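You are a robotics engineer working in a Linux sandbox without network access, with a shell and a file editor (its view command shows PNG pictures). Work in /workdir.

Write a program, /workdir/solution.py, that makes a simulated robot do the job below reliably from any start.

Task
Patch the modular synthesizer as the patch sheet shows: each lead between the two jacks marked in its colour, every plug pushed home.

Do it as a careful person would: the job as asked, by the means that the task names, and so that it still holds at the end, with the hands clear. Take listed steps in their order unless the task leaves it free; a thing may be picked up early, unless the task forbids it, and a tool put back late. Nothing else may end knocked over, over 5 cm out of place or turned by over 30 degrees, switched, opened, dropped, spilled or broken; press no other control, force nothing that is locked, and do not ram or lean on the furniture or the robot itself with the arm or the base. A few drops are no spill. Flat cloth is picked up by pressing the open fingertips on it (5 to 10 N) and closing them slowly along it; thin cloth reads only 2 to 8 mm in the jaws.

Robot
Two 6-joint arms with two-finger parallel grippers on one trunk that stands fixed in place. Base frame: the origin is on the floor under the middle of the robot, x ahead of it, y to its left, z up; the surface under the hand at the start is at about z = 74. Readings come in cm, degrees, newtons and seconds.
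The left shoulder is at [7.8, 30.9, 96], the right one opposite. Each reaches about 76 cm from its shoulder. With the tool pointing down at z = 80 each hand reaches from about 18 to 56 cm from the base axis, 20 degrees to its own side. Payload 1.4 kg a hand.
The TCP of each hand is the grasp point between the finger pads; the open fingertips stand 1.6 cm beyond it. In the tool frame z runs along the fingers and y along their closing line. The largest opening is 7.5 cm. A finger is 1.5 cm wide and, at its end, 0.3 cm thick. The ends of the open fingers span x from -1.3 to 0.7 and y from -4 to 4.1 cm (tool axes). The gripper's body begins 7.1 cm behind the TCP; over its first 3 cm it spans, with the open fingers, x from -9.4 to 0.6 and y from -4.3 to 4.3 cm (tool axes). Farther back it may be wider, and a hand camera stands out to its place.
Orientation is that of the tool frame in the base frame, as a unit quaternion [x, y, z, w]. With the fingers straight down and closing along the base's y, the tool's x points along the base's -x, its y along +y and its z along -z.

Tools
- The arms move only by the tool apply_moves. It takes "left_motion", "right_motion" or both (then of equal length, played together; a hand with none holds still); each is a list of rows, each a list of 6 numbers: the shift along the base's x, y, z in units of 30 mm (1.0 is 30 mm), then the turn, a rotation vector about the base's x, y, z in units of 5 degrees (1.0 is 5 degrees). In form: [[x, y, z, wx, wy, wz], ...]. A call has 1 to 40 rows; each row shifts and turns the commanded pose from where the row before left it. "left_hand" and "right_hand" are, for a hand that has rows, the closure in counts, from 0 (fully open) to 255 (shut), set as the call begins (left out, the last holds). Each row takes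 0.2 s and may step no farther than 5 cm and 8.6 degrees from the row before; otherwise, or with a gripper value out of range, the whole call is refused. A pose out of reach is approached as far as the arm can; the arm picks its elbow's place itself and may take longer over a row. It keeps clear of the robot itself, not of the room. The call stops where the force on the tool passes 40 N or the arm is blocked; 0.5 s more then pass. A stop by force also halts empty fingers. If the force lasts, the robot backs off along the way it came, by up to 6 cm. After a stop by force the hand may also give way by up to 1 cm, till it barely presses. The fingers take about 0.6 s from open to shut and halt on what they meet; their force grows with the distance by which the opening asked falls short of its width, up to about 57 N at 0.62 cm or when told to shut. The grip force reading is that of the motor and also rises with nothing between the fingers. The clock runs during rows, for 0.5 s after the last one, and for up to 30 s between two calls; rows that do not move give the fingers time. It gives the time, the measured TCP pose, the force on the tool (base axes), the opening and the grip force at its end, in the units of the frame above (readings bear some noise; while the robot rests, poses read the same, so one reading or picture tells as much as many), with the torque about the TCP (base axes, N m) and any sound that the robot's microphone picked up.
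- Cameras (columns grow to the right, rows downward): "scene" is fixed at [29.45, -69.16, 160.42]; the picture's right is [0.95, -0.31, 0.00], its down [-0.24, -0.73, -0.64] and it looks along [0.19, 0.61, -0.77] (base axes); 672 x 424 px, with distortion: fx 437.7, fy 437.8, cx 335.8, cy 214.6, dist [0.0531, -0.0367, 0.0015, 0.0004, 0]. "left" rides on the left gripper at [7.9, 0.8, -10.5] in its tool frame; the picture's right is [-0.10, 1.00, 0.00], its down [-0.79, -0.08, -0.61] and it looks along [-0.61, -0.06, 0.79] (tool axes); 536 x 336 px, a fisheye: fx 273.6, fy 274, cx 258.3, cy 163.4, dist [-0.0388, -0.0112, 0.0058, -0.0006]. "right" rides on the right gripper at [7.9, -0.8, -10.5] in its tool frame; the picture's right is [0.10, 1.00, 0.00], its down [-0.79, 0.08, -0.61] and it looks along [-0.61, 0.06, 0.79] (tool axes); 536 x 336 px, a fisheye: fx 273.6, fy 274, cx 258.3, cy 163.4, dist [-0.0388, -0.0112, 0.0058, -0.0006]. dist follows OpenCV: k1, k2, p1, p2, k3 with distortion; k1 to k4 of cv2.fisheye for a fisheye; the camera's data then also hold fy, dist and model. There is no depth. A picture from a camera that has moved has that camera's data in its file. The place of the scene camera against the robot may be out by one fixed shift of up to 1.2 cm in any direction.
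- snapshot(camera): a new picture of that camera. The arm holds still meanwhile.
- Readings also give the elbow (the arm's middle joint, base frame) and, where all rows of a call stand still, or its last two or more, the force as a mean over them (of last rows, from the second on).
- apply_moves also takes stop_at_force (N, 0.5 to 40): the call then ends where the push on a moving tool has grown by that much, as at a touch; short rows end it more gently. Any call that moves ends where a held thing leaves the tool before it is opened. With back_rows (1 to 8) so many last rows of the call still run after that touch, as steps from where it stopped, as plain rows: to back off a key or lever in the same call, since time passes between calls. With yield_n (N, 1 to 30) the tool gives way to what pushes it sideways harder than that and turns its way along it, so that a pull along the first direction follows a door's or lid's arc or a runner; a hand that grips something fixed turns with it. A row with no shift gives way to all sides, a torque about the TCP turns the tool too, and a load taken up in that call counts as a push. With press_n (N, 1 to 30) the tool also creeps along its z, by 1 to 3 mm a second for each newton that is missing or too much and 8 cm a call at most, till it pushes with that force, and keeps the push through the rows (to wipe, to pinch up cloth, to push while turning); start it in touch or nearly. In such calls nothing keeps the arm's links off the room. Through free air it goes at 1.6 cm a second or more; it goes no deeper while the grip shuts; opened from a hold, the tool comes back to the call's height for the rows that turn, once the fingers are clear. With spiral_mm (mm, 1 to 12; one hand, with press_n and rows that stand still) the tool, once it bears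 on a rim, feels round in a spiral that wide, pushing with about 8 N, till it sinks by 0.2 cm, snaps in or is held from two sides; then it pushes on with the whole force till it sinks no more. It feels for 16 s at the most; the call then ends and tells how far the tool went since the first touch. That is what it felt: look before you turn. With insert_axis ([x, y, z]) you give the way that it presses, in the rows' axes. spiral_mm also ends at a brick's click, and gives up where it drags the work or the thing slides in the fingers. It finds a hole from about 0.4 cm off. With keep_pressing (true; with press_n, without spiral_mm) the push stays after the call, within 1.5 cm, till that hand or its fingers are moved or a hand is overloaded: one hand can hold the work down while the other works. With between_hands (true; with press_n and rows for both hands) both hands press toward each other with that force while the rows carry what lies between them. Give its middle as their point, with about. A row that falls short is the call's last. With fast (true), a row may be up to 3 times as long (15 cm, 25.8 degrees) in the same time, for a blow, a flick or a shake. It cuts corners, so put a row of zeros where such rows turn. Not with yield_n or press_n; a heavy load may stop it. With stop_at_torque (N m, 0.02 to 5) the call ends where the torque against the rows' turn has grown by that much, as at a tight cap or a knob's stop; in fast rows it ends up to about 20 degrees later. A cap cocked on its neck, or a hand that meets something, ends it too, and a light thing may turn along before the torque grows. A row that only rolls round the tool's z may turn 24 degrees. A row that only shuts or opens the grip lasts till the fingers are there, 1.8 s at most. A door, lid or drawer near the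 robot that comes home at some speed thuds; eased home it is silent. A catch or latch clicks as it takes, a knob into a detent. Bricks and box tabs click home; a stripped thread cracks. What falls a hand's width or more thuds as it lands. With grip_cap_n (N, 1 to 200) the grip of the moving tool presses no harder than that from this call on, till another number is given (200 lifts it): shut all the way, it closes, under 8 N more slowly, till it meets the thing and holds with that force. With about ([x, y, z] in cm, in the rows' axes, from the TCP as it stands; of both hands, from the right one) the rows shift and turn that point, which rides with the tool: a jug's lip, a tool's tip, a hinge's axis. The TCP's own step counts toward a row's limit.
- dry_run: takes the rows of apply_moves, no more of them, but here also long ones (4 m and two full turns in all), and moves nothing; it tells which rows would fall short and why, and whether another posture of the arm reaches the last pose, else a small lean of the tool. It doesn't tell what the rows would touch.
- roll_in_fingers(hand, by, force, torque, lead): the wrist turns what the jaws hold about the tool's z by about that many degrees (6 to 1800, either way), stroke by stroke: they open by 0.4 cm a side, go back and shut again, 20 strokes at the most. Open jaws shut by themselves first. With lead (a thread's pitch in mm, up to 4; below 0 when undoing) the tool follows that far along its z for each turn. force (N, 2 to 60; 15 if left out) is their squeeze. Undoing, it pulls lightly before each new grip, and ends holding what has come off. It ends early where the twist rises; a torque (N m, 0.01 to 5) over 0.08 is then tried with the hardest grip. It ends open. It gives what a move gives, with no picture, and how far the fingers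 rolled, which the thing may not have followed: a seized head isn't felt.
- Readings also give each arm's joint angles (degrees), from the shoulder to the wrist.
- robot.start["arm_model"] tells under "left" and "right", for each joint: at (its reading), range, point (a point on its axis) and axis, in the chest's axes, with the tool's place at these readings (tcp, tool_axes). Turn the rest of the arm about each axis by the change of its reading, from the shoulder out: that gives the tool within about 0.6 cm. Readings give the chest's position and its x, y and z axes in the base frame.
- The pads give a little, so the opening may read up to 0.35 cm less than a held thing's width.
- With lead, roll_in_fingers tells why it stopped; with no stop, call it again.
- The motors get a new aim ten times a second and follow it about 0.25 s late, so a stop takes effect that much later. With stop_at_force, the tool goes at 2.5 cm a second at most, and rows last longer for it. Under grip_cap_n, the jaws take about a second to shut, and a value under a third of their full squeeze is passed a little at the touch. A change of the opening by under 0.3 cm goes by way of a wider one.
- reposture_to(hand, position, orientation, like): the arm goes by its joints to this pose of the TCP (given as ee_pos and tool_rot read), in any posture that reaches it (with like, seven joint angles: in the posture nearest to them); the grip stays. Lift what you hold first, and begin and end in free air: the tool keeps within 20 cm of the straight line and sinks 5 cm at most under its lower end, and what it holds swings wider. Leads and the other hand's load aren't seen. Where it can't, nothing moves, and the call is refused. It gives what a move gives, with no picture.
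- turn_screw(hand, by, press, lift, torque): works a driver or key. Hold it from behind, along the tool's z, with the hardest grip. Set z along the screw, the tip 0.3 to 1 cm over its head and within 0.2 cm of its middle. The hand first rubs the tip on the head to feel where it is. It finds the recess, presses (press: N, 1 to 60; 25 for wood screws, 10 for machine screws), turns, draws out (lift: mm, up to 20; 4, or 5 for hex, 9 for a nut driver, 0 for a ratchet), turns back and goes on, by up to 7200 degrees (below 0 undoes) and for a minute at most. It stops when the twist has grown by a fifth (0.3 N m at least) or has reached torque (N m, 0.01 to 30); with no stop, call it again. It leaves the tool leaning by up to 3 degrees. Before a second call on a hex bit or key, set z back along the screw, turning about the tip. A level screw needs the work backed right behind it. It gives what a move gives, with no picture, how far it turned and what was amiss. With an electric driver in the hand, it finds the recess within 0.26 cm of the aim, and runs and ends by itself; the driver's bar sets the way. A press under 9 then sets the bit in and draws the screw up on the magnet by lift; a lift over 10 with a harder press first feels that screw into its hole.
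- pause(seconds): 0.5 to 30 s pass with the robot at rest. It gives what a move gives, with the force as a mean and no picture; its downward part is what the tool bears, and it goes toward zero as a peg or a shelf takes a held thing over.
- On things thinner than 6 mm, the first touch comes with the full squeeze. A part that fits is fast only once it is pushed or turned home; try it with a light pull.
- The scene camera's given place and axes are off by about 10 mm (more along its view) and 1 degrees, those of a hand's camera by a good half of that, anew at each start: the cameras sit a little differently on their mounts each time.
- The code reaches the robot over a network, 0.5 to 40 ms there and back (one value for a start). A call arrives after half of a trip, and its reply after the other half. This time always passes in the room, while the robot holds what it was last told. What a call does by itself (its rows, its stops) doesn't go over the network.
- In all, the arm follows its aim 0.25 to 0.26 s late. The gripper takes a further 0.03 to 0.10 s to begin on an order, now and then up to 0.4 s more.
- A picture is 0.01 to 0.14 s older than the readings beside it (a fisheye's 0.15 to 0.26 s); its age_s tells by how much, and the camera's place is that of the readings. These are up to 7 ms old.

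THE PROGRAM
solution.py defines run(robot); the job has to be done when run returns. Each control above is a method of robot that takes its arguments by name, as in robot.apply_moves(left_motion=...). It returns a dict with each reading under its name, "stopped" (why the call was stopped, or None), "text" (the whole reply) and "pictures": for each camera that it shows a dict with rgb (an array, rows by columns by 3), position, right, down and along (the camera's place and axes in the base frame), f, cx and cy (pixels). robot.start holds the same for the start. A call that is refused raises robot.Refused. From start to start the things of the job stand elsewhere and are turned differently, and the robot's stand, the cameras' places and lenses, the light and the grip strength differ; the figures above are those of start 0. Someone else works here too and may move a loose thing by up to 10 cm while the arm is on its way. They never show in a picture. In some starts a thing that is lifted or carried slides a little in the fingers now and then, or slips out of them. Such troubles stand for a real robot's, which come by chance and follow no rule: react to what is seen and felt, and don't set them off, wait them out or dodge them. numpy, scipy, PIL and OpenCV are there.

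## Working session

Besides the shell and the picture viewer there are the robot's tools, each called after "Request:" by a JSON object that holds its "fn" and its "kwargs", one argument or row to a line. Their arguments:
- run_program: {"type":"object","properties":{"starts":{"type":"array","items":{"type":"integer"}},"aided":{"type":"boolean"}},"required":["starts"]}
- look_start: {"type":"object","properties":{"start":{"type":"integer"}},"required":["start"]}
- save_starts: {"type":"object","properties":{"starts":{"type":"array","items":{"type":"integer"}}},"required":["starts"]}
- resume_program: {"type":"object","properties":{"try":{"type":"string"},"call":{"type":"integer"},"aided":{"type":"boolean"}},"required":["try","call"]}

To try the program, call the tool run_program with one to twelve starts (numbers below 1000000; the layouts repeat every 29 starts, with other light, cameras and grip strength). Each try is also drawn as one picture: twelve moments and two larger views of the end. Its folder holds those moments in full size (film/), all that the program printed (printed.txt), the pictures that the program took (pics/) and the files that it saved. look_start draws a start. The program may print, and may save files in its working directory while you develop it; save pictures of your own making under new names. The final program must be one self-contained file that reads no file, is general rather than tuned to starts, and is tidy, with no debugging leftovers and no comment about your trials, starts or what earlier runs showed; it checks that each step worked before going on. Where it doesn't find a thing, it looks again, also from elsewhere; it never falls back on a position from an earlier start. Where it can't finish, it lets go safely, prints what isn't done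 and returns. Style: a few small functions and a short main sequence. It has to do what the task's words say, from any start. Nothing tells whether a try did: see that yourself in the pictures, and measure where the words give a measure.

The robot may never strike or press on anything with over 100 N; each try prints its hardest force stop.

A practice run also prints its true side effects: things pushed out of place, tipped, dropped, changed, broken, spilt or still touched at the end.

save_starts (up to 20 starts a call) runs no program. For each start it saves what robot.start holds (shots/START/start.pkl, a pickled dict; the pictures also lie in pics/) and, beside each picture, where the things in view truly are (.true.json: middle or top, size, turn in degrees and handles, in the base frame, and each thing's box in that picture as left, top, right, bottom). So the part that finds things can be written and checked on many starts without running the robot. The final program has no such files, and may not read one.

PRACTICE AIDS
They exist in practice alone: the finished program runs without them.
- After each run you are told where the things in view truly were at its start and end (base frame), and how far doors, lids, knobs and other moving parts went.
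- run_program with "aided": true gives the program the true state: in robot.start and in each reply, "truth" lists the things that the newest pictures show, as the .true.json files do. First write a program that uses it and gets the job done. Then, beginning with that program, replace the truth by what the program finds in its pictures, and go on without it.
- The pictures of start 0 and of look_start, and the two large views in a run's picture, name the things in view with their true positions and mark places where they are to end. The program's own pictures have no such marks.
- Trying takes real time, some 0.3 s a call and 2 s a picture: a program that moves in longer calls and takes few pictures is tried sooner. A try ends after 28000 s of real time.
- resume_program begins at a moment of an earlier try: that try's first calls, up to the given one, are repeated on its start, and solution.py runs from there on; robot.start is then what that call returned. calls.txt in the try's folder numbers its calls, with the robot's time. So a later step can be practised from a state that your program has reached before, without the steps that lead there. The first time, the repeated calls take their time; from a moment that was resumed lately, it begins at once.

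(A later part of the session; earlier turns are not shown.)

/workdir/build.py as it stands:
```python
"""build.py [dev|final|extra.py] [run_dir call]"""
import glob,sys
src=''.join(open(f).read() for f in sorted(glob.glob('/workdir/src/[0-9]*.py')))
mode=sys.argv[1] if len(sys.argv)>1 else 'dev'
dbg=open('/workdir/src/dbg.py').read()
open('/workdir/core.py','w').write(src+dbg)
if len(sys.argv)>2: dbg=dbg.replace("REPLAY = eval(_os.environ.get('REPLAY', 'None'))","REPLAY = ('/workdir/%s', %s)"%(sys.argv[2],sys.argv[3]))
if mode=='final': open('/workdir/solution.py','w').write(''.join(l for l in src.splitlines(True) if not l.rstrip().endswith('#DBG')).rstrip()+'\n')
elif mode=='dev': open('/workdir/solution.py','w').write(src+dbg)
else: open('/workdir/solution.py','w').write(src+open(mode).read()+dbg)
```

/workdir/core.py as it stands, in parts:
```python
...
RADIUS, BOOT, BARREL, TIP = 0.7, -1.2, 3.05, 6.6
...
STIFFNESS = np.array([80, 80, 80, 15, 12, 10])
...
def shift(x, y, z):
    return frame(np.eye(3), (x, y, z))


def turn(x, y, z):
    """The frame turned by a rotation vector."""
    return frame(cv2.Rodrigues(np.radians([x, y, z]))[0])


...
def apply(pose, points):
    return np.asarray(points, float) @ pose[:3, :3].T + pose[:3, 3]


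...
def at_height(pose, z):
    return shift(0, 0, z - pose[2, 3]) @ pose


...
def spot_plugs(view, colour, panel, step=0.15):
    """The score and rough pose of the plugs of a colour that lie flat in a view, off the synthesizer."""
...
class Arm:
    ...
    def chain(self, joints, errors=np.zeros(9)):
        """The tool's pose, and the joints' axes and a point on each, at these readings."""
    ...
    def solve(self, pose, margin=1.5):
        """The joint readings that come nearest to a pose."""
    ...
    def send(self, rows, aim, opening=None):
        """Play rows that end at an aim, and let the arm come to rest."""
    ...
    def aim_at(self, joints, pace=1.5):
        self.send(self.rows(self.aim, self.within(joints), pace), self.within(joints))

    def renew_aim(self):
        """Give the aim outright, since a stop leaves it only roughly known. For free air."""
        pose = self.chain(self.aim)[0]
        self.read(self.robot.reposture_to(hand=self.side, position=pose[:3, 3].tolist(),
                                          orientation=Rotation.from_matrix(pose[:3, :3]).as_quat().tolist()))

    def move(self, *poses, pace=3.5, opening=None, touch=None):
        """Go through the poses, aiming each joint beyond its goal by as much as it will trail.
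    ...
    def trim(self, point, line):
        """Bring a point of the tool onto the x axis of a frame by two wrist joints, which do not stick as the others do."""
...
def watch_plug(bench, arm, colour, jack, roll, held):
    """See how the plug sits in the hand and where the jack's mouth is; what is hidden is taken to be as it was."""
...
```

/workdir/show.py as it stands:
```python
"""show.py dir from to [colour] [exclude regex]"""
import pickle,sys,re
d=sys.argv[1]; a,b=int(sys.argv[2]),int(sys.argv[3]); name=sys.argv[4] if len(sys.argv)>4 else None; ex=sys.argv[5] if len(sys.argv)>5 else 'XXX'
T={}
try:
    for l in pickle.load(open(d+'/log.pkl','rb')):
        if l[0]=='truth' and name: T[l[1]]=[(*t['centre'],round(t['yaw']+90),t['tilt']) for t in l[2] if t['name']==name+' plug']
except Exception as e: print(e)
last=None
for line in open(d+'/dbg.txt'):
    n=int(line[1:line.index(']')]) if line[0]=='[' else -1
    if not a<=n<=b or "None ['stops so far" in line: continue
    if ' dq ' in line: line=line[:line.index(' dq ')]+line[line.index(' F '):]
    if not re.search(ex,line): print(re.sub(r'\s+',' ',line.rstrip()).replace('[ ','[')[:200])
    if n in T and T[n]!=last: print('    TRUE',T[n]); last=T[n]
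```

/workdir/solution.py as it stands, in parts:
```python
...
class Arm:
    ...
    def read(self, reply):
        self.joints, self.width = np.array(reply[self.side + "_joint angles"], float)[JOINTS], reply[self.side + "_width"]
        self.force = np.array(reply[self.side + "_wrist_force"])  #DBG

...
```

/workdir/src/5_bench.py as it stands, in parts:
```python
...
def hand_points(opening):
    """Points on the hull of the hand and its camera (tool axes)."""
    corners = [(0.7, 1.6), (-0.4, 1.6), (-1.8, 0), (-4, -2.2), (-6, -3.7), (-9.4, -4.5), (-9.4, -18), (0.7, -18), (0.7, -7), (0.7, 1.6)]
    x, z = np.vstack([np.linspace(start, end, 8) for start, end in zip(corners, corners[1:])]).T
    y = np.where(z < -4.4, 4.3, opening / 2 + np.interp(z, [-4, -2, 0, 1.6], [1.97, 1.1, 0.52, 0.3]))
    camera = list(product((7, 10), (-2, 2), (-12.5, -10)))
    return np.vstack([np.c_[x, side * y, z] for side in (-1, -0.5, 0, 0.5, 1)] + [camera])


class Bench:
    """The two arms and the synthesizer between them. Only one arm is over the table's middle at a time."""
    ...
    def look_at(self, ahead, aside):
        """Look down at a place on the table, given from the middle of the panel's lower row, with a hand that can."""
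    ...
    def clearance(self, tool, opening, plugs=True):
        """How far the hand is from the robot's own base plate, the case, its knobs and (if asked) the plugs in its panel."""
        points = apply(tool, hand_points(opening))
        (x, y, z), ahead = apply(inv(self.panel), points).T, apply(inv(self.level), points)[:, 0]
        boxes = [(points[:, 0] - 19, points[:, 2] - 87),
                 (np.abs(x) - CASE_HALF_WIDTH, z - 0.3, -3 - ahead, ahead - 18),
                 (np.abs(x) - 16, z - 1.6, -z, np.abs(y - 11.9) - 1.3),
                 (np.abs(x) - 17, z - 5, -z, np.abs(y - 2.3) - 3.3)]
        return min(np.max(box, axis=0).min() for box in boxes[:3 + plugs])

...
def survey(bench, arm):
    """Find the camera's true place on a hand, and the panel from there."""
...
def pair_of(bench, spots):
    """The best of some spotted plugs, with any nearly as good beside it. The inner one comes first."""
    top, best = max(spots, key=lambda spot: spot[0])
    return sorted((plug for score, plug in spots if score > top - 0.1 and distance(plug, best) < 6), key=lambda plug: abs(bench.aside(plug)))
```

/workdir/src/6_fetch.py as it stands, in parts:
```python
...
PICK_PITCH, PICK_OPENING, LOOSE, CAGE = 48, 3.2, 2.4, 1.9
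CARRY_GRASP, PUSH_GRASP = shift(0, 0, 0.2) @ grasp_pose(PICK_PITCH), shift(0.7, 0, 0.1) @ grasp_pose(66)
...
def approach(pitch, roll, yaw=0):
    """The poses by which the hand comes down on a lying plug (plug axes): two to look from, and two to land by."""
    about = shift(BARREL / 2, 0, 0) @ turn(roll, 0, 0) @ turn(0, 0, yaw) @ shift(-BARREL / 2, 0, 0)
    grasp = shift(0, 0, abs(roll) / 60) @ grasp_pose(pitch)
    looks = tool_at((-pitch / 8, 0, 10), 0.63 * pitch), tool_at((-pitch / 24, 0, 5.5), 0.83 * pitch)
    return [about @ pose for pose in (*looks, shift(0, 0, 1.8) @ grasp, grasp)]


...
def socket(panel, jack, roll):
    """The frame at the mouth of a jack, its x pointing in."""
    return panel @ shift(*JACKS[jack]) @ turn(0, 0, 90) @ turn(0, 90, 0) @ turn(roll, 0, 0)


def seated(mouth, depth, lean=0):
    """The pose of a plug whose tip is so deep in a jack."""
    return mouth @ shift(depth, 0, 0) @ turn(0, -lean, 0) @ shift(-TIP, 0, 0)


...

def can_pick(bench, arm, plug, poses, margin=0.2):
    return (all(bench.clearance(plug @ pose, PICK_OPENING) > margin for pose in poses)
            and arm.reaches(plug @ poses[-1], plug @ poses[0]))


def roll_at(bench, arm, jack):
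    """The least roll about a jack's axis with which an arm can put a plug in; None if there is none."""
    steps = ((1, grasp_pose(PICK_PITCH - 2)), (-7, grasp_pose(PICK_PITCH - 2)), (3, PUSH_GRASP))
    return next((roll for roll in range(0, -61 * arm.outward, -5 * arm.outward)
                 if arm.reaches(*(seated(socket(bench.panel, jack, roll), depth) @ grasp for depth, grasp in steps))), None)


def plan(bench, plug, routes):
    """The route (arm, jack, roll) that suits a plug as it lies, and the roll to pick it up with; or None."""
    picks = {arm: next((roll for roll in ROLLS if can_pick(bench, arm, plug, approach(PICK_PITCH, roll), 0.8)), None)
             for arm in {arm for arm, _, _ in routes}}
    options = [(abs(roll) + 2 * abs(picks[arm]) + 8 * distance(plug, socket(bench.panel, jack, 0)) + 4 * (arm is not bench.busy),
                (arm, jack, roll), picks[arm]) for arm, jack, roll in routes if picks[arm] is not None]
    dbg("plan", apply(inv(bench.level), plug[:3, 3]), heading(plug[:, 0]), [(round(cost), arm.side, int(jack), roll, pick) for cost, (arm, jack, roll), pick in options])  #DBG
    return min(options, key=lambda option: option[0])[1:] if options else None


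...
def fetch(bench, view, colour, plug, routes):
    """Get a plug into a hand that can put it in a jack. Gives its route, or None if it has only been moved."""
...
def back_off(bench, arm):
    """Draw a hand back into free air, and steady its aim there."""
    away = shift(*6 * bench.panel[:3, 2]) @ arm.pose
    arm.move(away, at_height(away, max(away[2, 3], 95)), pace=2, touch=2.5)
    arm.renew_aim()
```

Request:
{"fn": "run_program", "kwargs": {
  "starts": [29,30,32,33,34,39],
  "aided": true
}}

```text
start 29: the simulator could not run this start; take another

start 30: the simulator could not run this start; take another

start 32: the simulator could not run this start; take another

start 33: the simulator could not run this start; take another

start 34: the simulator could not run this start; take another

start 39: the simulator could not run this start; take another
```

```bash
cd /workdir; ls -la runs | tail -8; ls -la runs/019* 2>/dev/null | head -20; free -m; df -h /workdir /tmp | cat; ps aux --sort=-%mem | head -6 | cut -c1-160; python3 -c "import ast;ast.parse(open('solution.py').read());print('parses')"
```

```text
drwxr-xr-x  2 agent agent 4096 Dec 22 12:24 017_start5
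drwxr-xr-x  4 agent agent 4096 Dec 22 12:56 018_start2
drwxr-xr-x  4 agent agent 4096 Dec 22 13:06 019_start29
drwxr-xr-x  4 agent agent 4096 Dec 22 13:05 019_start30
drwxr-xr-x  4 agent agent 4096 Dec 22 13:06 019_start32
drwxr-xr-x  4 agent agent 4096 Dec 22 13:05 019_start33
drwxr-xr-x  4 agent agent 4096 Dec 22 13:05 019_start34
drwxr-xr-x  4 agent agent 4096 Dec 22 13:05 019_start39
runs/019_start29:
total 84
drwxr-xr-x  4 agent agent  4096 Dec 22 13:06 .
drwxr-xr-x 39 agent agent  4096 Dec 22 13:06 ..
drwxr-xr-x  2 agent agent  4096 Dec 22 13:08 .link
-rw-r--r--  1 agent agent 10957 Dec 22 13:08 dbg.txt
drwxr-xr-x  2 agent agent  4096 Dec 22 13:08 pics
-rw-r--r--  1 agent agent     0 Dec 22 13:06 printed.txt
-rw-r--r--  1 agent agent 55983 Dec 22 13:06 solution.py

runs/019_start30:
total 88
drwxr-xr-x  4 agent agent  4096 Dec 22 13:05 .
drwxr-xr-x 39 agent agent  4096 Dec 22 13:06 ..
drwxr-xr-x  2 agent agent  4096 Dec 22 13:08 .link
-rw-r--r--  1 agent agent 14177 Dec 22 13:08 dbg.txt
drwxr-xr-x  2 agent agent  4096 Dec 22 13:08 pics
-rw-r--r--  1 agent agent     0 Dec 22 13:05 printed.txt
-rw-r--r--  1 agent agent 55983 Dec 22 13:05 solution.py

               total        used        free      shared  buff/cache   available
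Mem:            3984         320        3642          13         241        3664
Swap:              0           0           0
Filesystem      Size  Used Avail Use% Mounted on
/dev/vda        252G  1.9G   80G   3% /
/dev/vda        252G  1.9G   80G   3% /
USER       PID %CPU %MEM    VSZ   RSS TTY      STAT START   TIME COMMAND
root         1  0.3  0.3  65240 13028 ?        S<Ll 12:23   0:09 /process_api --firecracker-init --addr 0.0.0.0:2024 --max-ws-buffer-size 32768 --block-local-co
agent      778  0.0  0.1   5900  4932 ?        Ss   12:24   0:00 bash /dev/fd/3
agent     1795  0.0  0.1   7112  4184 ?        R    13:08   0:00 ps aux --sort=-%mem
agent     1797  0.0  0.0   7696  3328 ?        S    13:08   0:00 cut -c1-160
parses
```

```bash
cd /workdir; for s in 29 30 32 33 34 39; do echo == $s; tail -n 3 runs/019_start$s/dbg.txt | sed -E 's/ +/ /g' | cut -c1-170; ls -la --time-style=full-iso runs/019_start$s/dbg.txt | cut -c30-; done; python3 show.py runs/019_start30 0 60 yellow "errors|marks|spot" | tail -40
```

```text
== 29
[57] marks 22
[57] errors left [-1.62 0.3 0.81 1.17 -1.41 -1.27 0.51 -0.86 0.33] miss [ 0.1 -0.23 -0.14 0.14 -0.24 0.05] chi 3.15
[57] regrip [ 0.27 0.2 -0.07 0.18 0.37 0.5 ] variant 1
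7 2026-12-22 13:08:26.466782284 +0000 runs/019_start29/dbg.txt
== 30
[80] trim [-0.38 -0.29] [ 0.21 -0.58]
[81] trim [-0.28 -0.25] [-0.4 0.47]
[82] trim [ 0.04 -0.01] [-0.37 0.55]
7 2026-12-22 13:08:26.158782271 +0000 runs/019_start30/dbg.txt
== 32
[51] marks 0
[51] laid
[52] move left 22 [37.47 69.36 77.3 ] err [0.18 0.2 0.7 ] [ 0.62 -0.99 -0.11] dq [ -1.39 -1.1 8.28 -14.48 -3.92 0.22] qerr [-0.13 -0.77 0.25 -0.63 -0.53 0.2 ] F [ 1.6 3.4
8 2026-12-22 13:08:27.186782315 +0000 runs/019_start32/dbg.txt
== 33
[88] errors right [ 1.36 0.24 -0.43 1.48 0.57 1.72 2.22 -2.14 0.02] miss [ 0.21 0.08 -0.05 -0.39 0.43 -0.14] chi 3.97
[88] held 0.85 True 1.24 [ 0.67 -0.02 1.01] [47.73 0.17] tip [-5.35 -0.11 0.27]
[88] try (0, 0) 2
5 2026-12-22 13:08:25.598782248 +0000 runs/019_start33/dbg.txt
== 34
[83] marks 21
[83] errors left [ 1.54 -0.07 0.32 -1.28 0.05 1.68 0.34 0.81 0.21] miss [-0.11 0.17 0.05 -0.07 -0.03 -0.15] chi 1.82
[83] held 0.81 True 1.27 [-0.69 -0.04 0.95] [48.63 0.88] tip [ 0.8 -0.3 -0.21]
1 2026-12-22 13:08:26.838782300 +0000 runs/019_start34/dbg.txt
== 39
[88] held 0.84 True 1.29 [0.73 0.01 1.58] [46.37 0.28] tip [-0.44 0.68 -0.32]
[88] trim [ 0.38 -0.32] [-0.82 0.61]
[89] trim [ 0.49 -0.17] [-1.92 0.58]
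0 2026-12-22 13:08:26.970782306 +0000 runs/019_start39/dbg.txt
[19] plan [6.21 23.36 75.59] -1.50 [(163, 'left', 2, 0, -10), (228, 'left', 4, 0, -10)]
[20] move left 9 [41.62 46.59 85.24] err [-0.28 0.05 -0.2 ] [-0.05 0.71 -0.06] F [0.4 0.3 2.6] w 3.26
[21] plug 0.97 [48.58 44.52 75.46] [-0.01 3. 0. ] -2.08
[22] move left 5 [46.38 45.49 80.76] err [-0.24 -0.05 -0.12] [0.13 0.55 0.05] F [0.1 0.6 3.1] w 3.26
[23] plug 0.97 [48. 44.46 75.8 ] [-0.03 2.26 0. ] -2.34
[24] move left 9 [48.11 45.05 77.05] err [0.24 0.41 0.3 ] [0.81 -0.8 0.64] F [-0.4 1.2 4.4] w 3.21
[26] move left 28 [35.91 28.82 89.92] err [0.24 0.24 -0.27] [-0.18 -0.33 -0.49] F [-7. 1.1 -1.3] w 1.25
[27] held 0.95 True 1.25 [0.66 0. 1.2 ] [49.61 0.11] tip [-5.13 0.08 0.08]
[27] try (0, 0) 0
[28] move left 4 [38.47 28.64 86.35] err [0.05 0.03 -0.08] [-0.12 -0.31 0.24] F [-7.4 0.5 0.5] w 1.25
[29] held 0.95 True 1.25 [0.64 0. 1.2 ] [49.66 -0.02] tip [-0.86 -0.03 0.01]
[29] trim [-0.03 0.01] [-0.21 -0.57]
[30] move left 5 [39.77 28.58 84.77] err [-0.33 -0. 0.62] [0.12 0.8 -0.11] F [-9.4 0.4 2.9] w 1.25
[31] held 0.95 True 1.25 [0.62 0. 1.2 ] [49.75 -0.12] tip [1.03 -0.01 -0.08]
[34] move left 8 [38.91 28.56 84.66] err [-0.06 -0.02 -0.11] [0.06 0.16 0.21] F [6.7 0.6 -1.2] w 2.38
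[35] regrip [0.05 0.02 -0.21 -0.18 0.35 0.2 ] variant 0
[37] push 12 False [0.84 0.06 -0.18 -0.26 0.25 0.26] [-11.2 1.2 7.9] 1.30
[38] !! apply_moves None ['heard: snap']
[38] push 16 True [1.9 0.1 -0.13 -0.34 0.55 0.32] [-10.2 0.9 9.2] 1.30
[41] move left 8 [35.78 28.71 96.28] err [-0.08 0.09 0.13] [-0.03 -0.05 0.14] F [0.2 0.9 -3.5] w 2.41
[41] HOME yellow 2
[42] move left 9 [38.43 53.63 98.88] err [-0. 0.31 -0.12] [0.07 0.19 0.32] F [-8.9 -6.2 -4.7] w 7.51
[43] lookout yellow left 3
[43] plan [2.59 25.2 75.59] 25.84 [(237, 'left', 4, 0, -10)]
[44] move left 12 [37.94 45.38 85.05] err [-0.13 -0.06 -0.39] [-0.4 0.56 0. ] F [-1.2 1.9 3.9] w 3.19
[45] plug 0.97 [45.04 46.73 75.34] [-0.02 2.63 0. ] 25.12
[46] move left 5 [42.7 46.71 80.64] err [-0.13 -0.03 -0.12] [-0.61 0.59 0.15] F [0. 1.8 2. ] w 3.19
[47] plug 0.97 [44.2 46.52 75.8 ] [0.01 2.64 -0. ] 25.43
[48] move left 8 [43.96 46.54 77.01] err [-0.03 -0.07 0.26] [-0.14 -0.24 0.17] F [0.1 0.7 4.1] w 3.19
[50] move left 30 [35.82 19.79 90.23] err [0.17 -0.08 0.03] [0.01 -0.44 -0.18] F [-7.8 1.8 -1.9] w 1.28
[51] held 0.95 True 1.28 [0.26 0.01 1.21] [48.57 0.3 ] tip [-5.17 -0.24 0.09]
[51] try (0, 0) 0
[52] move left 4 [38.58 20.06 86.82] err [0.3 0.12 0.08] [0.01 -0.75 -0.34] F [-8.7 0.8 -1. ] w 1.28
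[53] held 0.95 True 1.28 [0.28 0. 1.19] [48.71 0.42] tip [-0.88 0.15 0.24]
[53] trim [0.15 0.24] [-0.25 -0.95]
[54] trim [-0.07 0.03] [0.74 -0.83]
[55] move left 5 [39.48 19.87 85.07] err [-0.51 0.01 0.61] [-0.34 0.98 0.06] F [-10. 1.6 3.1] w 1.28
[56] held 0.90 True 1.28 [0.26 0.01 1.2 ] [49.02 0.59] tip [0.94 -0.03 -0.04]
[59] move left 9 [38.82 20.02 84.51] err [-0.11 0.17 -0.22] [0.03 0.69 0.02] F [6.2 -1.1 -0.9] w 2.38
[60] regrip [0.13 0.25 -0.25 -0.02 0.81 0.1 ] variant 1
```

```bash
cd /workdir; for s in 29 30 32 33 34 39; do echo == $s; grep -E "TROUBLE|HOME|relay|plan|push |regrip|try|!!" runs/019_start$s/dbg.txt | grep -v "heard: snap" | sed -E 's/ +/ /g; s/\[ /[/g' | cut -c1-130; done; ls runs/019_start32/pics | tail -5
```

```text
== 29
[15] plan [5.81 23.2 75.59] 0.62 [(170, 'left', 2, 0, -15), (241, 'left', 4, -5, -15)]
[23] try (0, 0) 2
[32] regrip [0.21 0.34 -0.33 0.07 0.68 0.36] variant 0
[34] push 12 False [1.24 0.25 -0.24 -0.3 -0.04 0.64] [-11.5 4.4 6.4] 1.31
[35] push 16 False [2.02 0.24 -0.18 -0.45 0.09 0.97] [-11.4 1.8 11.2] 1.31
[36] push 20 True [2.57 0.3 -0.16 -0.64 0.27 1.22] [-14.3 2.6 14.5] 1.31
[39] HOME yellow 2
[41] plan [1.21 24.41 75.58] 26.97 [(245, 'left', 4, -5, -15)]
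[49] try (0, 0) 2
[57] regrip [0.27 0.2 -0.07 0.18 0.37 0.5 ] variant 1
== 30
[19] plan [6.21 23.36 75.59] -1.50 [(163, 'left', 2, 0, -10), (228, 'left', 4, 0, -10)]
[27] try (0, 0) 0
[35] regrip [0.05 0.02 -0.21 -0.18 0.35 0.2 ] variant 0
[37] push 12 False [0.84 0.06 -0.18 -0.26 0.25 0.26] [-11.2 1.2 7.9] 1.30
[38] push 16 True [1.9 0.1 -0.13 -0.34 0.55 0.32] [-10.2 0.9 9.2] 1.30
[41] HOME yellow 2
[43] plan [2.59 25.2 75.59] 25.84 [(237, 'left', 4, 0, -10)]
[51] try (0, 0) 0
[60] regrip [0.13 0.25 -0.25 -0.02 0.81 0.1 ] variant 1
[62] push 12 False [1.01 0.17 -0.13 -0.37 0.27 0.34] [-11. 2. 8.6] 1.33
[63] push 16 True [2.11 0.13 -0.1 -0.22 0.6 0.63] [-10.6 0.9 9.1] 1.33
[66] HOME yellow 4
[69] plan [10.2 -40.8 75.59] -0.36 [(339, 'left', 5, 0, -15), (273, 'left', 6, 0, -15), (335, 'right', 5, 30, 0), (249, 'right', 6
[77] try (0, 0) 4
== 32
[15] plan [6.45 23.51 75.59] -0.08 [(154, 'left', 2, 0, -5), (219, 'left', 4, 0, -5)]
[23] try (0, 0) 0
[33] regrip [-0.1 -0.03 -0.08 -0.03 0.26 -0.21] variant 0
[35] push 12 False [0.62 -0.01 -0.07 0.01 -0.04 -0.12] [-9.6 -0.5 9. ] 1.29
[36] push 16 False [1.45 0.07 -0.01 -0.16 -0.04 -0.01] [-9.2 -1.5 9.1] 1.29
[37] push 20 True [1.77 0.1 -0.02 -0.11 0.46 0.09] [-13.7 -1.6 16.1] 1.29
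[40] HOME yellow 2
[42] plan [4.24 24.99 75.59] 28.07 []
[42] plan [5.63 23.41 75.6 ] 5.58 []
[42] plan [2.63 23.41 75.6 ] 5.58 []
[42] plan [3.06 27.74 75.6 ] 5.58 []
[42] plan [6.06 27.74 75.6 ] 5.58 []
[42] plan [-1.37 23.41 75.6 ] 5.58 []
[42] plan [-0.94 27.74 75.6 ] 5.58 []
[42] plan [-0.68 31.94 75.6 ] 5.58 []
[42] plan [-0.29 35.97 75.6 ] 5.58 []
[42] plan [6.32 31.94 75.6 ] 5.58 []
[42] plan [0.28 40.28 75.6 ] 5.58 []
[42] plan [3.32 31.94 75.6 ] 5.58 []
[42] plan [6.71 35.97 75.6 ] 5.58 []
[42] plan [3.71 35.97 75.6 ] 5.58 []
[42] plan [0.86 44.6 75.6 ] 5.58 []
[42] plan [7.28 40.28 75.6 ] 5.58 []
[42] plan [4.28 40.28 75.6 ] 5.58 []
[42] plan [7.86 44.6 75.6 ] 5.58 [(405, 'left', 4, 0, 15)]
[42] relay left 0 [37.41 69.44 75.6 ] 5.58 grasp [0. -20. 0.]
== 33
[15] plan [6.6 23.07 75.59] 0.93 [(172, 'left', 2, 0, -15), (236, 'left', 4, 0, -15)]
[23] try (0, 0) 2
[31] regrip [0.02 0.24 -0.2 -0.29 0.42 0.24] variant 0
[33] push 12 False [1.02 0.26 -0.17 -0.4 0.01 0.31] [-10.2 2.1 5.9] 1.30
[34] push 16 False [1.72 0.26 -0.14 -0.29 0.29 0.73] [-10.9 0.6 11. ] 1.30
[35] push 20 True [2.39 0.27 -0.06 -0.12 0.38 1.06] [-14.9 1.6 12.2] 1.30
[38] HOME yellow 2
[40] plan [6.78 26.38 75.58] 24.69 [(242, 'left', 4, 0, -5)]
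[48] try (0, 0) 0
[57] try (0, 0) 0
[70] regrip [0.1 0.1 -0.08 0.14 0.4 0.02] variant 1
[72] push 12 False [1.15 0.36 -0.1 -0.06 -0.05 0.81] [-12.1 4.5 7.2] 1.31
[73] push 16 False [1.88 0.35 -0.03 0.4 0.38 0.95] [-11.8 3.2 11.2] 1.31
[74] push 20 True [2.51 0.43 -0.09 0.21 0.16 1.08] [-12.8 2.3 16.6] 1.30
[77] HOME yellow 4
[80] plan [11.13 -40.72 75.59] 1.63 [(321, 'right', 5, 15, 0), (241, 'right', 6, 0, 0)]
[88] try (0, 0) 2
== 34
[15] plan [0.38 24.26 75.58] -2.16 [(141, 'left', 2, 0, 0), (209, 'left', 4, 0, 0)]
[23] try (0, 0) 0
[35] regrip [0.13 0.15 -0.32 -0.25 0.49 -0.02] variant 0
[37] push 12 False [1.07 0.17 -0.2 -0.29 -0.04 0.42] [-12.8 0.9 8.9] 1.29
[38] push 16 False [1.98 0.13 -0.21 -0.51 0.15 0.62] [-12.2 -1.1 10.9] 1.29
[39] push 20 True [2.31 0.14 -0.15 -0.42 0.63 0.76] [-13.9 -1.2 16.4] 1.29
[42] HOME yellow 2
[44] plan [3.37 22.39 75.59] 22.23 []
[44] plan [-0.69 24.15 75.6 ] 2.57 [(208, 'left', 4, 0, 0)]
[44] relay left 0 [42.2 38.05 75.6 ] 2.57 grasp [-10. 0. -0.]
[58] try (0, 0) 0
[64] try (0, 0) 0
[70] try (0, 0.3) 0
[76] try (0, -0.3) 0
== 39
[15] plan [5.41 23.34 75.59] -1.64 [(175, 'left', 2, -15, -10), (256, 'left', 4, -30, -10)]
[23] try (0, 0) 2
[34] regrip [0.4 0.27 -0.27 0.06 0.51 0.58] variant 0
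[36] push 12 False [1.6 0.32 -0.06 -0.07 -0.55 0.8 ] [-13.7 4.7 7.5] 1.28
[37] push 16 False [2.54 0.37 -0.02 -0.27 -0.48 1.28] [-10.1 1.3 10.9] 1.28
[38] push 20 True [2.93 0.43 -0.01 -0.27 -0.37 1.48] [-16.4 2.5 16.4] 1.28
[41] HOME yellow 2
[43] plan [1.05 24.34 75.58] 29.57 [(279, 'left', 4, -30, -20)]
[51] try (0, 0) 2
[61] try (0, 0) 2
[71] try (0, 0.3) 2
[78] try (0, -0.3) 4
[86] try (0.3, 0) 4
056_left.png
058_left.json
058_left.png
065_left.json
065_left.png
```

```bash
cd /workdir; python3 show.py runs/019_start34 44 83 yellow "errors|marks|spot" | cut -c1-150; python3 show.py runs/019_start39 43 72 yellow "errors|marks|spot" | cut -c1-150
```

```text
[Errno 2] No such file or directory: 'runs/019_start34/log.pkl'
[44] lookout yellow left 3
[44] plan [3.37 22.39 75.59] 22.23 []
[44] plan [-0.69 24.15 75.6 ] 2.57 [(208, 'left', 4, 0, 0)]
[44] relay left 0 [42.2 38.05 75.6 ] 2.57 grasp [-10. 0. -0.]
[45] move left 10 [45.39 37.95 85.29] err [-0.28 -0.13 -0.14] [0.09 0.11 0.01] F [1. 1.1 2.3] w 3.14
[46] plug 0.95 [46.82 36.44 75.14] [0.01 1.06 -0. ] 22.89
[47] move left 4 [46.18 37.29 80.43] err [-0.28 -0.03 -0.13] [-0.08 0.16 0.02] F [-3.7 0.2 2.2] w 3.14
[48] plug 0.97 [46.64 36.43 75.31] [0.04 2. -0. ] 23.27
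[49] move left 8 [46.9 37. 76.89] err [-0.64 0. 0.63] [-0.29 1.06 -0.08] F [-6.7 0. 6.8] w 3.15
[51] move left 17 [43.21 38.31 76.82] err [-0.03 0.04 0.26] [-0.19 0.33 0.14] F [-0.5 -0.6 3.8] w 1.30
[53] laid
[54] move left 34 [42.3 37.84 76.68] err [0.25 -0.2 0.29] [-0.31 -0.26 -0.85] F [1.5 0.4 6.2] w 1.88
[55] caged
[57] move left 29 [38.02 12.27 90.09] err [-0.1 0.02 -0.1 ] [0.24 0.14 -0.29] F [-8.2 3.4 -1. ] w 1.28
[58] held 0.58 True 1.28 [-0.84 0. 0.93] [52.36 0.16] tip [-4.82 0.16 -0.09]
[58] try (0, 0) 0
[59] move left 4 [40.46 12.49 86.8 ] err [0.09 0.18 -0.15] [0.15 -0.18 0.3 ] F [-8.5 2.2 -0.2] w 1.28
[60] held 0.61 True 1.28 [-0.86 -0.01 0.94] [51.4 0.4] tip [-0.18 0.37 -0.36]
[60] trim [0.37 -0.36] [0.05 -0.8 ]
[61] trim [0.08 -0. ] [-0.74 -0.89]
[62] move left 4 [41.02 12.44 86.74] err [-0.82 0.04 1.41] [-0.23 1.59 0.09] F [-10.3 3.1 4.8] w 1.28
[63] held 0.60 True 1.28 [-0.79 0. 0.92] [52.51 0.12] tip [0.01 0.09 -0.09]
[64] move left 2 [40.06 12.52 87.66] err [-0.08 0.11 -0.35] [0.15 0.19 0.1 ] F [8.5 -2.3 -0.1] w 1.28
[64] try (0, 0) 0
[65] move left 3 [39.83 12.34 87.13] err [-0.16 0.02 -0.29] [0.24 0.69 -0.21] F [9.5 -2.9 -0.9] w 1.28
[66] held 0.47 True 1.28 [-0.79 -0.01 0.91] [52.76 0.02] tip [-0.68 0.21 -0.36]
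[66] trim [0.21 -0.36] [-0.55 0.74]
[67] trim [-0.01 0.04] [-0.43 0.64]
[68] move left 4 [40.86 12.35 86.63] err [-0.66 0.01 1.41] [0.13 1.12 -0.28] F [-10.6 2.5 4.3] w 1.27
[69] held 0.70 True 1.27 [-0.73 -0.04 0.93] [49.99 0.47] tip [-0.07 -0.1 0.23]
[70] move left 2 [40.09 12.21 87.77] err [0.18 -0.03 -0.11] [0.51 0.02 0.17] F [9.2 -4.1 -0.4] w 1.27
[70] try (0, 0.3) 0
[71] move left 2 [40.36 12.52 87.48] err [0.02 0.18 -0.01] [0.19 -0.16 0.05] F [-10. 3. -1.] w 1.27
[72] held 0.68 True 1.27 [-0.76 -0.02 0.95] [49.89 0.41] tip [-0.77 0.16 0.42]
[72] trim [0.16 0.12] [-0.15 -0.9 ]
[73] trim [-0.04 0.01] [0.45 -0.85]
[74] move left 5 [41.06 12.4 86.8 ] err [-0.77 0. 1.5 ] [0.17 0.76 -0.19] F [-10.7 3.5 4. ] w 1.27
[75] held 0.61 True 1.27 [-0.7 -0.04 0.93] [49.54 0.46] tip [-0.1 0. 0.39]
[76] move left 2 [39.98 12.48 87.88] err [-0.15 0.15 -0.17] [0.36 0.2 -0.02] F [5.8 -1.8 -2.1] w 1.27
[76] try (0, -0.3) 0
[77] move left 2 [39.8 12.34 86.94] err [-0.06 0.05 -0.18] [0.2 0.48 0. ] F [8.5 -2.6 -1.4] w 1.27
[78] held 0.59 True 1.27 [-0.73 -0.02 0.96] [49.15 0.26] tip [-0.64 0.3 -0.3 ]
[78] trim [0.3 -0. ] [-0.65 0.69]
[79] trim [0.15 0.07] [-0.41 -0.91]
[80] trim [-0.1 -0.02] [-0.41 -0.66]
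[81] trim [-0.04 0.06] [-0.41 0.45]
[82] move left 5 [40.99 12.24 85.66] err [-0.39 -0.03 0.7 ] [-0.07 0.29 -0.39] F [-9.7 2.3 1.7] w 1.27
[83] held 0.81 True 1.27 [-0.69 -0.04 0.95] [48.63 0.88] tip [0.8 -0.3 -0.21]
[Errno 2] No such file or directory: 'runs/019_start39/log.pkl'
[43] lookout yellow left 3
[43] plan [1.05 24.34 75.58] 29.57 [(279, 'left', 4, -30, -20)]
[44] move left 14 [41.13 16.93 84.8 ] err [-0.3 0.01 -0.17] [0.23 0.63 -0.06] F [0.5 1.5 2.9] w 3.24
[45] plug 0.95 [49.28 17.03 75.28] [-0. 1.18 0. ] 29.47
[46] move left 5 [46.21 17.61 80.09] err [-0.41 -0.07 -0.35] [0.03 0.83 -0.26] F [-5.5 0.6 2.4] w 3.24
[47] plug 0.95 [48.49 17.06 75.69] [-0.01 1.43 0. ] 29.23
[48] move left 9 [48.31 17.31 77.11] err [0.14 -0.02 0.36] [-0.13 -0.57 0.14] F [-4.3 3. 4.8] w 3.24
[50] move left 28 [41.09 -8.08 89.96] err [-0.02 0.27 -0.16] [0.36 -0.45 0.24] F [-10.1 6.3 -1.9] w 1.29
[51] held 0.96 True 1.29 [0.68 0.01 1.55] [48.97 0.45] tip [-5.54 0.54 -0.47]
[51] try (0, 0) 2
[52] move left 5 [44.02 -8.23 86.07] err [-0.06 0.03 -0.33] [0.22 0.15 0.03] F [-12.6 7.5 -1. ] w 1.29
[53] held 0.96 True 1.29 [0.68 0.01 1.55] [48.89 0.55] tip [-0.83 0.08 -0.21]
[53] trim [0.08 -0.21] [-0.65 0.6 ]
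[54] trim [-0.21 0.15] [-0.84 0.66]
[55] trim [-0.23 0.12] [0.87 -0.44]
[56] trim [-0.19 0.09] [1.33 -0.55]
[57] trim [0.12 0.03] [0.68 -0.55]
[59] move left 5 [45. -8.42 85.71] err [-0.64 -0.3 1.67] [-0.97 1.11 -0.66] F [-13.7 9.1 2.7] w 1.29
[60] held 0.91 True 1.29 [0.67 0.01 1.55] [48.92 0.18] tip [-0.07 -0.45 0.13]
[61] move left 3 [44.42 -8.31 86.51] err [0.26 0.11 -0.52] [0.32 -0.14 -0.04] F [13. -7.6 0.9] w 1.29
[61] try (0, 0) 2
[62] move left 2 [44.13 -8.21 85.75] err [0.01 -0. -0.59] [0.64 0.5 -0.04] F [12.9 -8.1 -0.3] w 1.29
[63] held 0.96 True 1.29 [0.68 0.01 1.55] [48.43 0.5 ] tip [-0.16 0.57 -0.11]
[63] trim [0.57 -0.11] [-1.74 0.47]
[64] trim [0.47 -0.12] [-2.3 -0.58]
[65] trim [-0.11 0.05] [-1.6 -0.64]
[66] trim [0.13 -0.06] [0.09 -0.64]
[67] trim [0.09 -0.03] [-0.91 -0.64]
[69] move left 4 [45.28 -8.44 85.82] err [-0.26 -0.17 1.72] [-0.9 0.14 -0.46] F [-13.1 9.3 2.1] w 1.29
[70] held 0.96 True 1.29 [0.66 0.01 1.57] [47.93 0.35] tip [-0.05 -0.8 0.43]
[71] move left 3 [44.34 -8.47 86.73] err [-0.03 0.08 -0.45] [0.56 0.28 0.05] F [11.9 -7.2 1.8] w 1.29
[71] try (0, 0.3) 2
[72] move left 2 [44.13 -7.85 86.58] err [-0.23 0.13 0.09] [0.59 0.07 -0.13] F [4.7 -4.2 -1. ] w 1.29
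```

```bash
cd /workdir; ls runs/019_start34/pics | grep png | tr '\n' ' '; echo; ls runs/019_start39/pics | grep png | tr '\n' ' '
```

```text
000_left.png 000_right.png 000_scene.png 003_left.png 006_left.png 010_right.png 012_right.png 016_left.png 019_left.png 021_left.png 024_left.png 029_left.png 031_left.png 038_left.png 043_left.png 055_left.png 057_left.png 060_left.png 066_left.png 069_left.png 073_left.png 075_left.png 078_left.png 082_left.png 085_left.png 089_left.png 092_left.png 096_left.png 101_left.png 
000_left.png 000_right.png 000_scene.png 003_left.png 006_left.png 010_right.png 013_right.png 017_left.png 019_left.png 022_left.png 024_left.png 030_left.png 032_left.png 038_left.png 043_left.png 054_left.png 057_left.png 059_left.png 065_left.png 067_left.png 075_left.png 079_left.png 087_left.png 091_left.png 095_left.png 099_left.png 104_left.png 108_left.png 
```

```bash
cd /workdir
python3 - <<'E'
s=open('src/5_bench.py').read()
s=s.replace("product((7, 10), (-2, 2), (-12.5, -10))","product((7, 10), (-2.5, 2.5), (-13, -10))").replace("(points[:, 0] - 19, points[:, 2] - 87)","(points[:, 0] - 16.5, points[:, 2] - 87)")
open('src/5_bench.py','w').write(s)
s=open('src/6_fetch.py').read()
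s=s.replace("poses, margin=0.2):","poses):").replace("> margin for pose","> 0.3 for pose").replace("approach(PICK_PITCH, roll), 0.8))","approach(PICK_PITCH, roll)))")
open('src/6_fetch.py','w').write(s)
E
cat > x5.py <<'E'

def run(robot):
    bench = Bench(robot)
    survey(bench, bench.left)
    find = bench.look_at(9, 32)
    colour, jack = "yellow", 4
    plug = pair_of(bench, spot_plugs(find, colour, bench.panel))[0]
    arm = bench.left
    routes = [(arm, jack, roll_at(bench, arm, jack))]
    _, _, roll = fetch(bench, find, colour, plug, routes)
    held, mouth, lifted = inv(CARRY_GRASP), socket(bench.panel, jack, roll), shift(0, 0, 5) @ arm.pose
    arm.move(lifted, shift(-4, 0, 0) @ at_height(lifted, 94) @ turn(0, 10, 0), *(seated(mouth, depth) @ CARRY_GRASP for depth in (-8, -5)), pace=2.5)
    held, mouth = watch_plug(bench, arm, colour, jack, roll, held)
    tip = lambda: apply(inv(mouth) @ arm.pose @ held, (TIP, 0, 0))
    for trial, (probe, method) in enumerate(product(((0.55, 0), (0, -0.55), (-0.4, 0.4)), ("trim", "circle", "builtin"))):
        arm.move(seated(mouth @ shift(0, *probe), -1) @ inv(held), pace=1.5)
        held, mouth = watch_plug(bench, arm, colour, jack, roll, held)
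        arm.trim(apply(held, (TIP, 0, 0)), mouth @ shift(0, *probe))
        arm.move(shift(*(1.8 - tip()[0]) * mouth[:3, 0]) @ arm.pose, touch=0.8)
        dbg("X start", method, probe, tip(), arm.force)
        try:
            if tip()[0] > 0.55:
                pass
            elif method == "trim":
                for _ in range(6):
                    tool, axes, points = arm.chain(arm.joints, arm.errors)
                    step = np.zeros(6); miss = tip()[1:]; miss = miss / norm(miss) * max(norm(miss), 0.4)
                    step[3:5] = -np.degrees(np.linalg.solve((np.cross(axes, apply(tool @ held, (TIP, 0, 0)) - points)[3:5] @ mouth[:3, 1:3]).T, miss))
                    arm.aim_at(arm.aim + 1.3 * step)
                    dbg("X   step", tip(), (arm.aim - arm.joints))
                    if tip()[0] > 0.5: break
            elif method == "circle":
                goal = arm.solve(shift(*mouth[:3, :3] @ ((0.8, 0, 0) - tip())) @ arm.pose)
                _, axes, points = arm.chain(goal, arm.errors)
                spring = lambda f: np.degrees(np.cross(axes, (mouth[:3, 3] - points) / 100) @ mouth[:3, :3] @ f / STIFFNESS)
                for k in range(8):
                    rows, aim = [], arm.aim
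                    for a in np.arange(1, 9) / 8:
                        f = 1 + 0.4 * (k + a)
                        to = goal + arm.bias + spring(np.array([4, f * np.cos(a * 6.283), f * np.sin(a * 6.283)]))
                        rows, aim = rows + arm.rows(aim, to, 4), to
                    arm.send(rows, aim)
                    dbg("X   turn", f, tip(), (arm.aim - arm.joints))
                    if tip()[0] > 0.5: break
            else:
                arm.aim_at(arm.joints + arm.bias)
                r = robot.apply_moves(left_motion=[[0] * 6] * 3, press_n=6, spiral_mm=8, insert_axis=mouth[:3, 0].tolist())
                arm.read(r); dbg("X   builtin", tip(), r["clock"])
                arm.aim = arm.joints; arm.renew_aim(); dbg("X   renewed", tip())
            held, mouth = watch_plug(bench, arm, colour, jack, roll, held)
            dbg("X end", method, tip())
            arm.move(shift(*(-3.5 - tip()[0]) * mouth[:3, 0]) @ arm.pose, touch=1.5)
        except (Stopped, robot.Refused) as e:
            dbg("X stopped", e); back_off(bench, arm)
E
python3 build.py x5.py
```

```text
(no output)
```

Request:
{"fn": "run_program", "kwargs": {
  "starts": [5,10,4],
  "aided": true
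}}

```text
start 5: the program ran to its end; ended at 213 s after 119 calls; force stops 0; side effects: sy yellow b is still touched; picture: runs/020_start5/film.png
truly, at the start (base frame, cm): red patch lead middle [30.6, 48.9, 75.2]; red plug middle [45.2, 51.0, 75.6], turned -90.0 degrees; red plug middle [45.2, 46.8, 75.6], turned -90.0 degrees; blue patch lead middle [33.3, -11.1, 75.2]; blue plug middle [47.8, -8.6, 75.6], turned -88.0 degrees; blue plug middle [47.9, -12.8, 75.6], turned -88.0 degrees; yellow patch lead middle [30.6, 40.5, 75.2]; yellow plug middle [45.2, 42.6, 75.6], turned -90.0 degrees; yellow plug middle [45.2, 38.4, 75.6], turned -90.0 degrees; green patch lead middle [30.6, 57.3, 75.2]; green plug middle [45.2, 59.4, 75.6], turned -90.0 degrees; green plug middle [45.2, 55.2, 75.6], turned -90.0 degrees; purple patch lead middle [33.8, -27.9, 75.2]; purple plug middle [48.3, -25.4, 75.6], turned -88.0 degrees; purple plug middle [48.5, -29.5, 75.6], turned -88.0 degrees; orange patch lead middle [33.5, -19.5, 75.2]
truly, at the end (base frame, cm): red patch lead middle [30.6, 48.9, 75.2]; red plug middle [45.2, 51.0, 75.6], turned -90.0 degrees; red plug middle [45.2, 46.8, 75.6], turned -90.0 degrees; blue patch lead middle [33.3, -11.1, 75.2]; blue plug middle [47.8, -8.6, 75.6], turned -88.0 degrees; blue plug middle [47.9, -12.8, 75.6], turned -88.0 degrees; yellow patch lead middle [30.9, 19.0, 80.4]; yellow plug middle [40.6, 34.8, 75.0], turned -52.0 degrees; yellow plug middle [39.9, 12.9, 85.8], turned -82.0 degrees; green patch lead middle [30.6, 57.3, 75.2]; green plug middle [45.2, 59.4, 75.6], turned -90.0 degrees; green plug middle [45.2, 55.2, 75.6], turned -90.0 degrees; purple patch lead middle [33.8, -27.9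, 75.2]; purple plug middle [48.3, -25.4, 75.6], turned -88.0 degrees; purple plug middle [48.5, -29.5, 75.6], turned -88.0 degrees; orange patch lead middle [33.5, -19.5, 75.2]
real time 236 s, cpu 5 s

start 10: the program ran to its end; ended at 212 s after 126 calls; force stops 0; side effects: sy yellow b is still touched; picture: runs/020_start10/film.png
truly, at the start (base frame, cm): red patch lead middle [40.2, 28.0, 75.2]; red plug middle [54.8, 30.4, 75.6], turned -89.0 degrees; red plug middle [54.9, 26.2, 75.6], turned -89.0 degrees; blue patch lead middle [43.3, -31.8, 75.2]; blue plug middle [57.8, -29.2, 75.6], turned -88.0 degrees; blue plug middle [58.0, -33.4, 75.6], turned -88.0 degrees; yellow patch lead middle [40.4, 19.6, 75.2]; yellow plug middle [54.9, 22.0, 75.6], turned -89.0 degrees; yellow plug middle [55.0, 17.8, 75.6], turned -89.0 degrees; green patch lead middle [40.0, 36.4, 75.2]; green plug middle [54.6, 38.8, 75.6], turned -89.0 degrees; green plug middle [54.7, 34.6, 75.6], turned -89.0 degrees; purple patch lead middle [44.0, -48.6, 75.2]; purple plug middle [58.5, -46.0, 75.6], turned -88.0 degrees; purple plug middle [58.6, -50.2, 75.6], turned -88.0 degrees; orange patch lead middle [43.6, -40.2, 75.2]
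truly, at the end (base frame, cm): red patch lead middle [40.2, 28.0, 75.2]; red plug middle [54.8, 30.4, 75.6], turned -89.0 degrees; red plug middle [54.9, 26.2, 75.6], turned -89.0 degrees; blue patch lead middle [43.3, -31.8, 75.2]; blue plug middle [57.8, -29.2, 75.6], turned -88.0 degrees; blue plug middle [58.0, -33.4, 75.6], turned -88.0 degrees; yellow patch lead middle [37.9, 3.5, 81.2]; yellow plug middle [44.7, -7.6, 86.2], turned -63.0 degrees; green patch lead middle [40.0, 36.4, 75.2]; green plug middle [54.6, 38.8, 75.6], turned -89.0 degrees; green plug middle [54.7, 34.6, 75.6], turned -89.0 degrees; purple patch lead middle [44.0, -48.6, 75.2]; purple plug middle [58.5, -46.0, 75.6], turned -88.0 degrees; purple plug middle [58.6, -50.2, 75.6], turned -88.0 degrees; orange patch lead middle [43.6, -40.2, 75.2]; orange plug middle [58.2, -37.6, 75.6], turned -88.0 degrees
real time 230 s, cpu 5 s

start 4: the program crashed; ended at 142 s after 88 calls; force stops 2, the hardest at 40 N; side effects: sy yellow b is still touched; picture: runs/020_start4/film.png
truly, at the start (base frame, cm): red patch lead middle [36.5, 44.0, 75.2]; red plug middle [51.1, 46.1, 75.6], turned -90.0 degrees; red plug middle [51.1, 41.9, 75.6], turned -90.0 degrees; blue patch lead middle [40.0, -15.4, 75.2]; blue plug middle [54.6, -13.1, 75.6], turned -89.0 degrees; blue plug middle [54.7, -17.3, 75.6], turned -89.0 degrees; yellow patch lead middle [36.5, 35.6, 75.2]; yellow plug middle [51.1, 37.7, 75.6], turned -90.0 degrees; yellow plug middle [51.1, 33.5, 75.6], turned -90.0 degrees; green patch lead middle [36.5, 52.4, 75.2]; green plug middle [51.1, 54.5, 75.6], turned -90.0 degrees; green plug middle [51.1, 50.3, 75.6], turned -90.0 degrees; purple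 patch lead middle [40.2, -32.2, 75.2]; purple plug middle [54.8, -29.9, 75.6], turned -89.0 degrees; purple plug middle [54.9, -34.1, 75.6], turned -89.0 degrees; orange patch lead middle [40.1, -23.8, 75.2]
truly, at the end (base frame, cm): red patch lead middle [36.5, 44.0, 75.2]; red plug middle [51.1, 46.1, 75.6], turned -90.0 degrees; red plug middle [51.1, 41.9, 75.6], turned -90.0 degrees; blue patch lead middle [40.0, -15.4, 75.2]; blue plug middle [54.6, -13.1, 75.6], turned -89.0 degrees; blue plug middle [54.7, -17.3, 75.6], turned -89.0 degrees; yellow patch lead middle [31.0, 16.2, 80.5]; yellow plug middle [41.6, 31.7, 75.6], turned -50.0 degrees; yellow plug middle [40.4, 8.0, 83.9], turned -101.0 degrees; green patch lead middle [36.5, 52.4, 75.2]; green plug middle [51.1, 54.5, 75.6], turned -90.0 degrees; green plug middle [51.1, 50.3, 75.6], turned -90.0 degrees; purple patch lead middle [40.2, -32.2, 75.2]; purple plug middle [54.8, -29.9, 75.6], turned -89.0 degrees; purple plug middle [54.9, -34.1, 75.6], turned -89.0 degrees; orange patch lead middle [40.1, -23.8, 75.2]
real time 164 s, cpu 4 s
Traceback (most recent call last):
  File "solution.py", line 1118, in run
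    try: _run(_Rec(robot))
         ~~~~^^^^^^^^^^^^^
  File "solution.py", line 1031, in run
    arm.move(shift(*(1.8 - tip()[0]) * mouth[:3, 0]) @ arm.pose, touch=0.8)
    ~~~~~~~~^^^^^^^^^^^^^^^^^^^^^^^^^^^^^^^^^^^^^^^^^^^^^^^^^^^^^^^^^^^^^^^
  File "solution.py", line 548, in move
    self.send(rows, aim, opening)
    ~~~~~~~~~^^^^^^^^^^^^^^^^^^^^
  File "solution.py", line 523, in send
    raise Stopped(f"the {self.side} arm stopped short")
<run_path>.Stopped: the left arm stopped short
```

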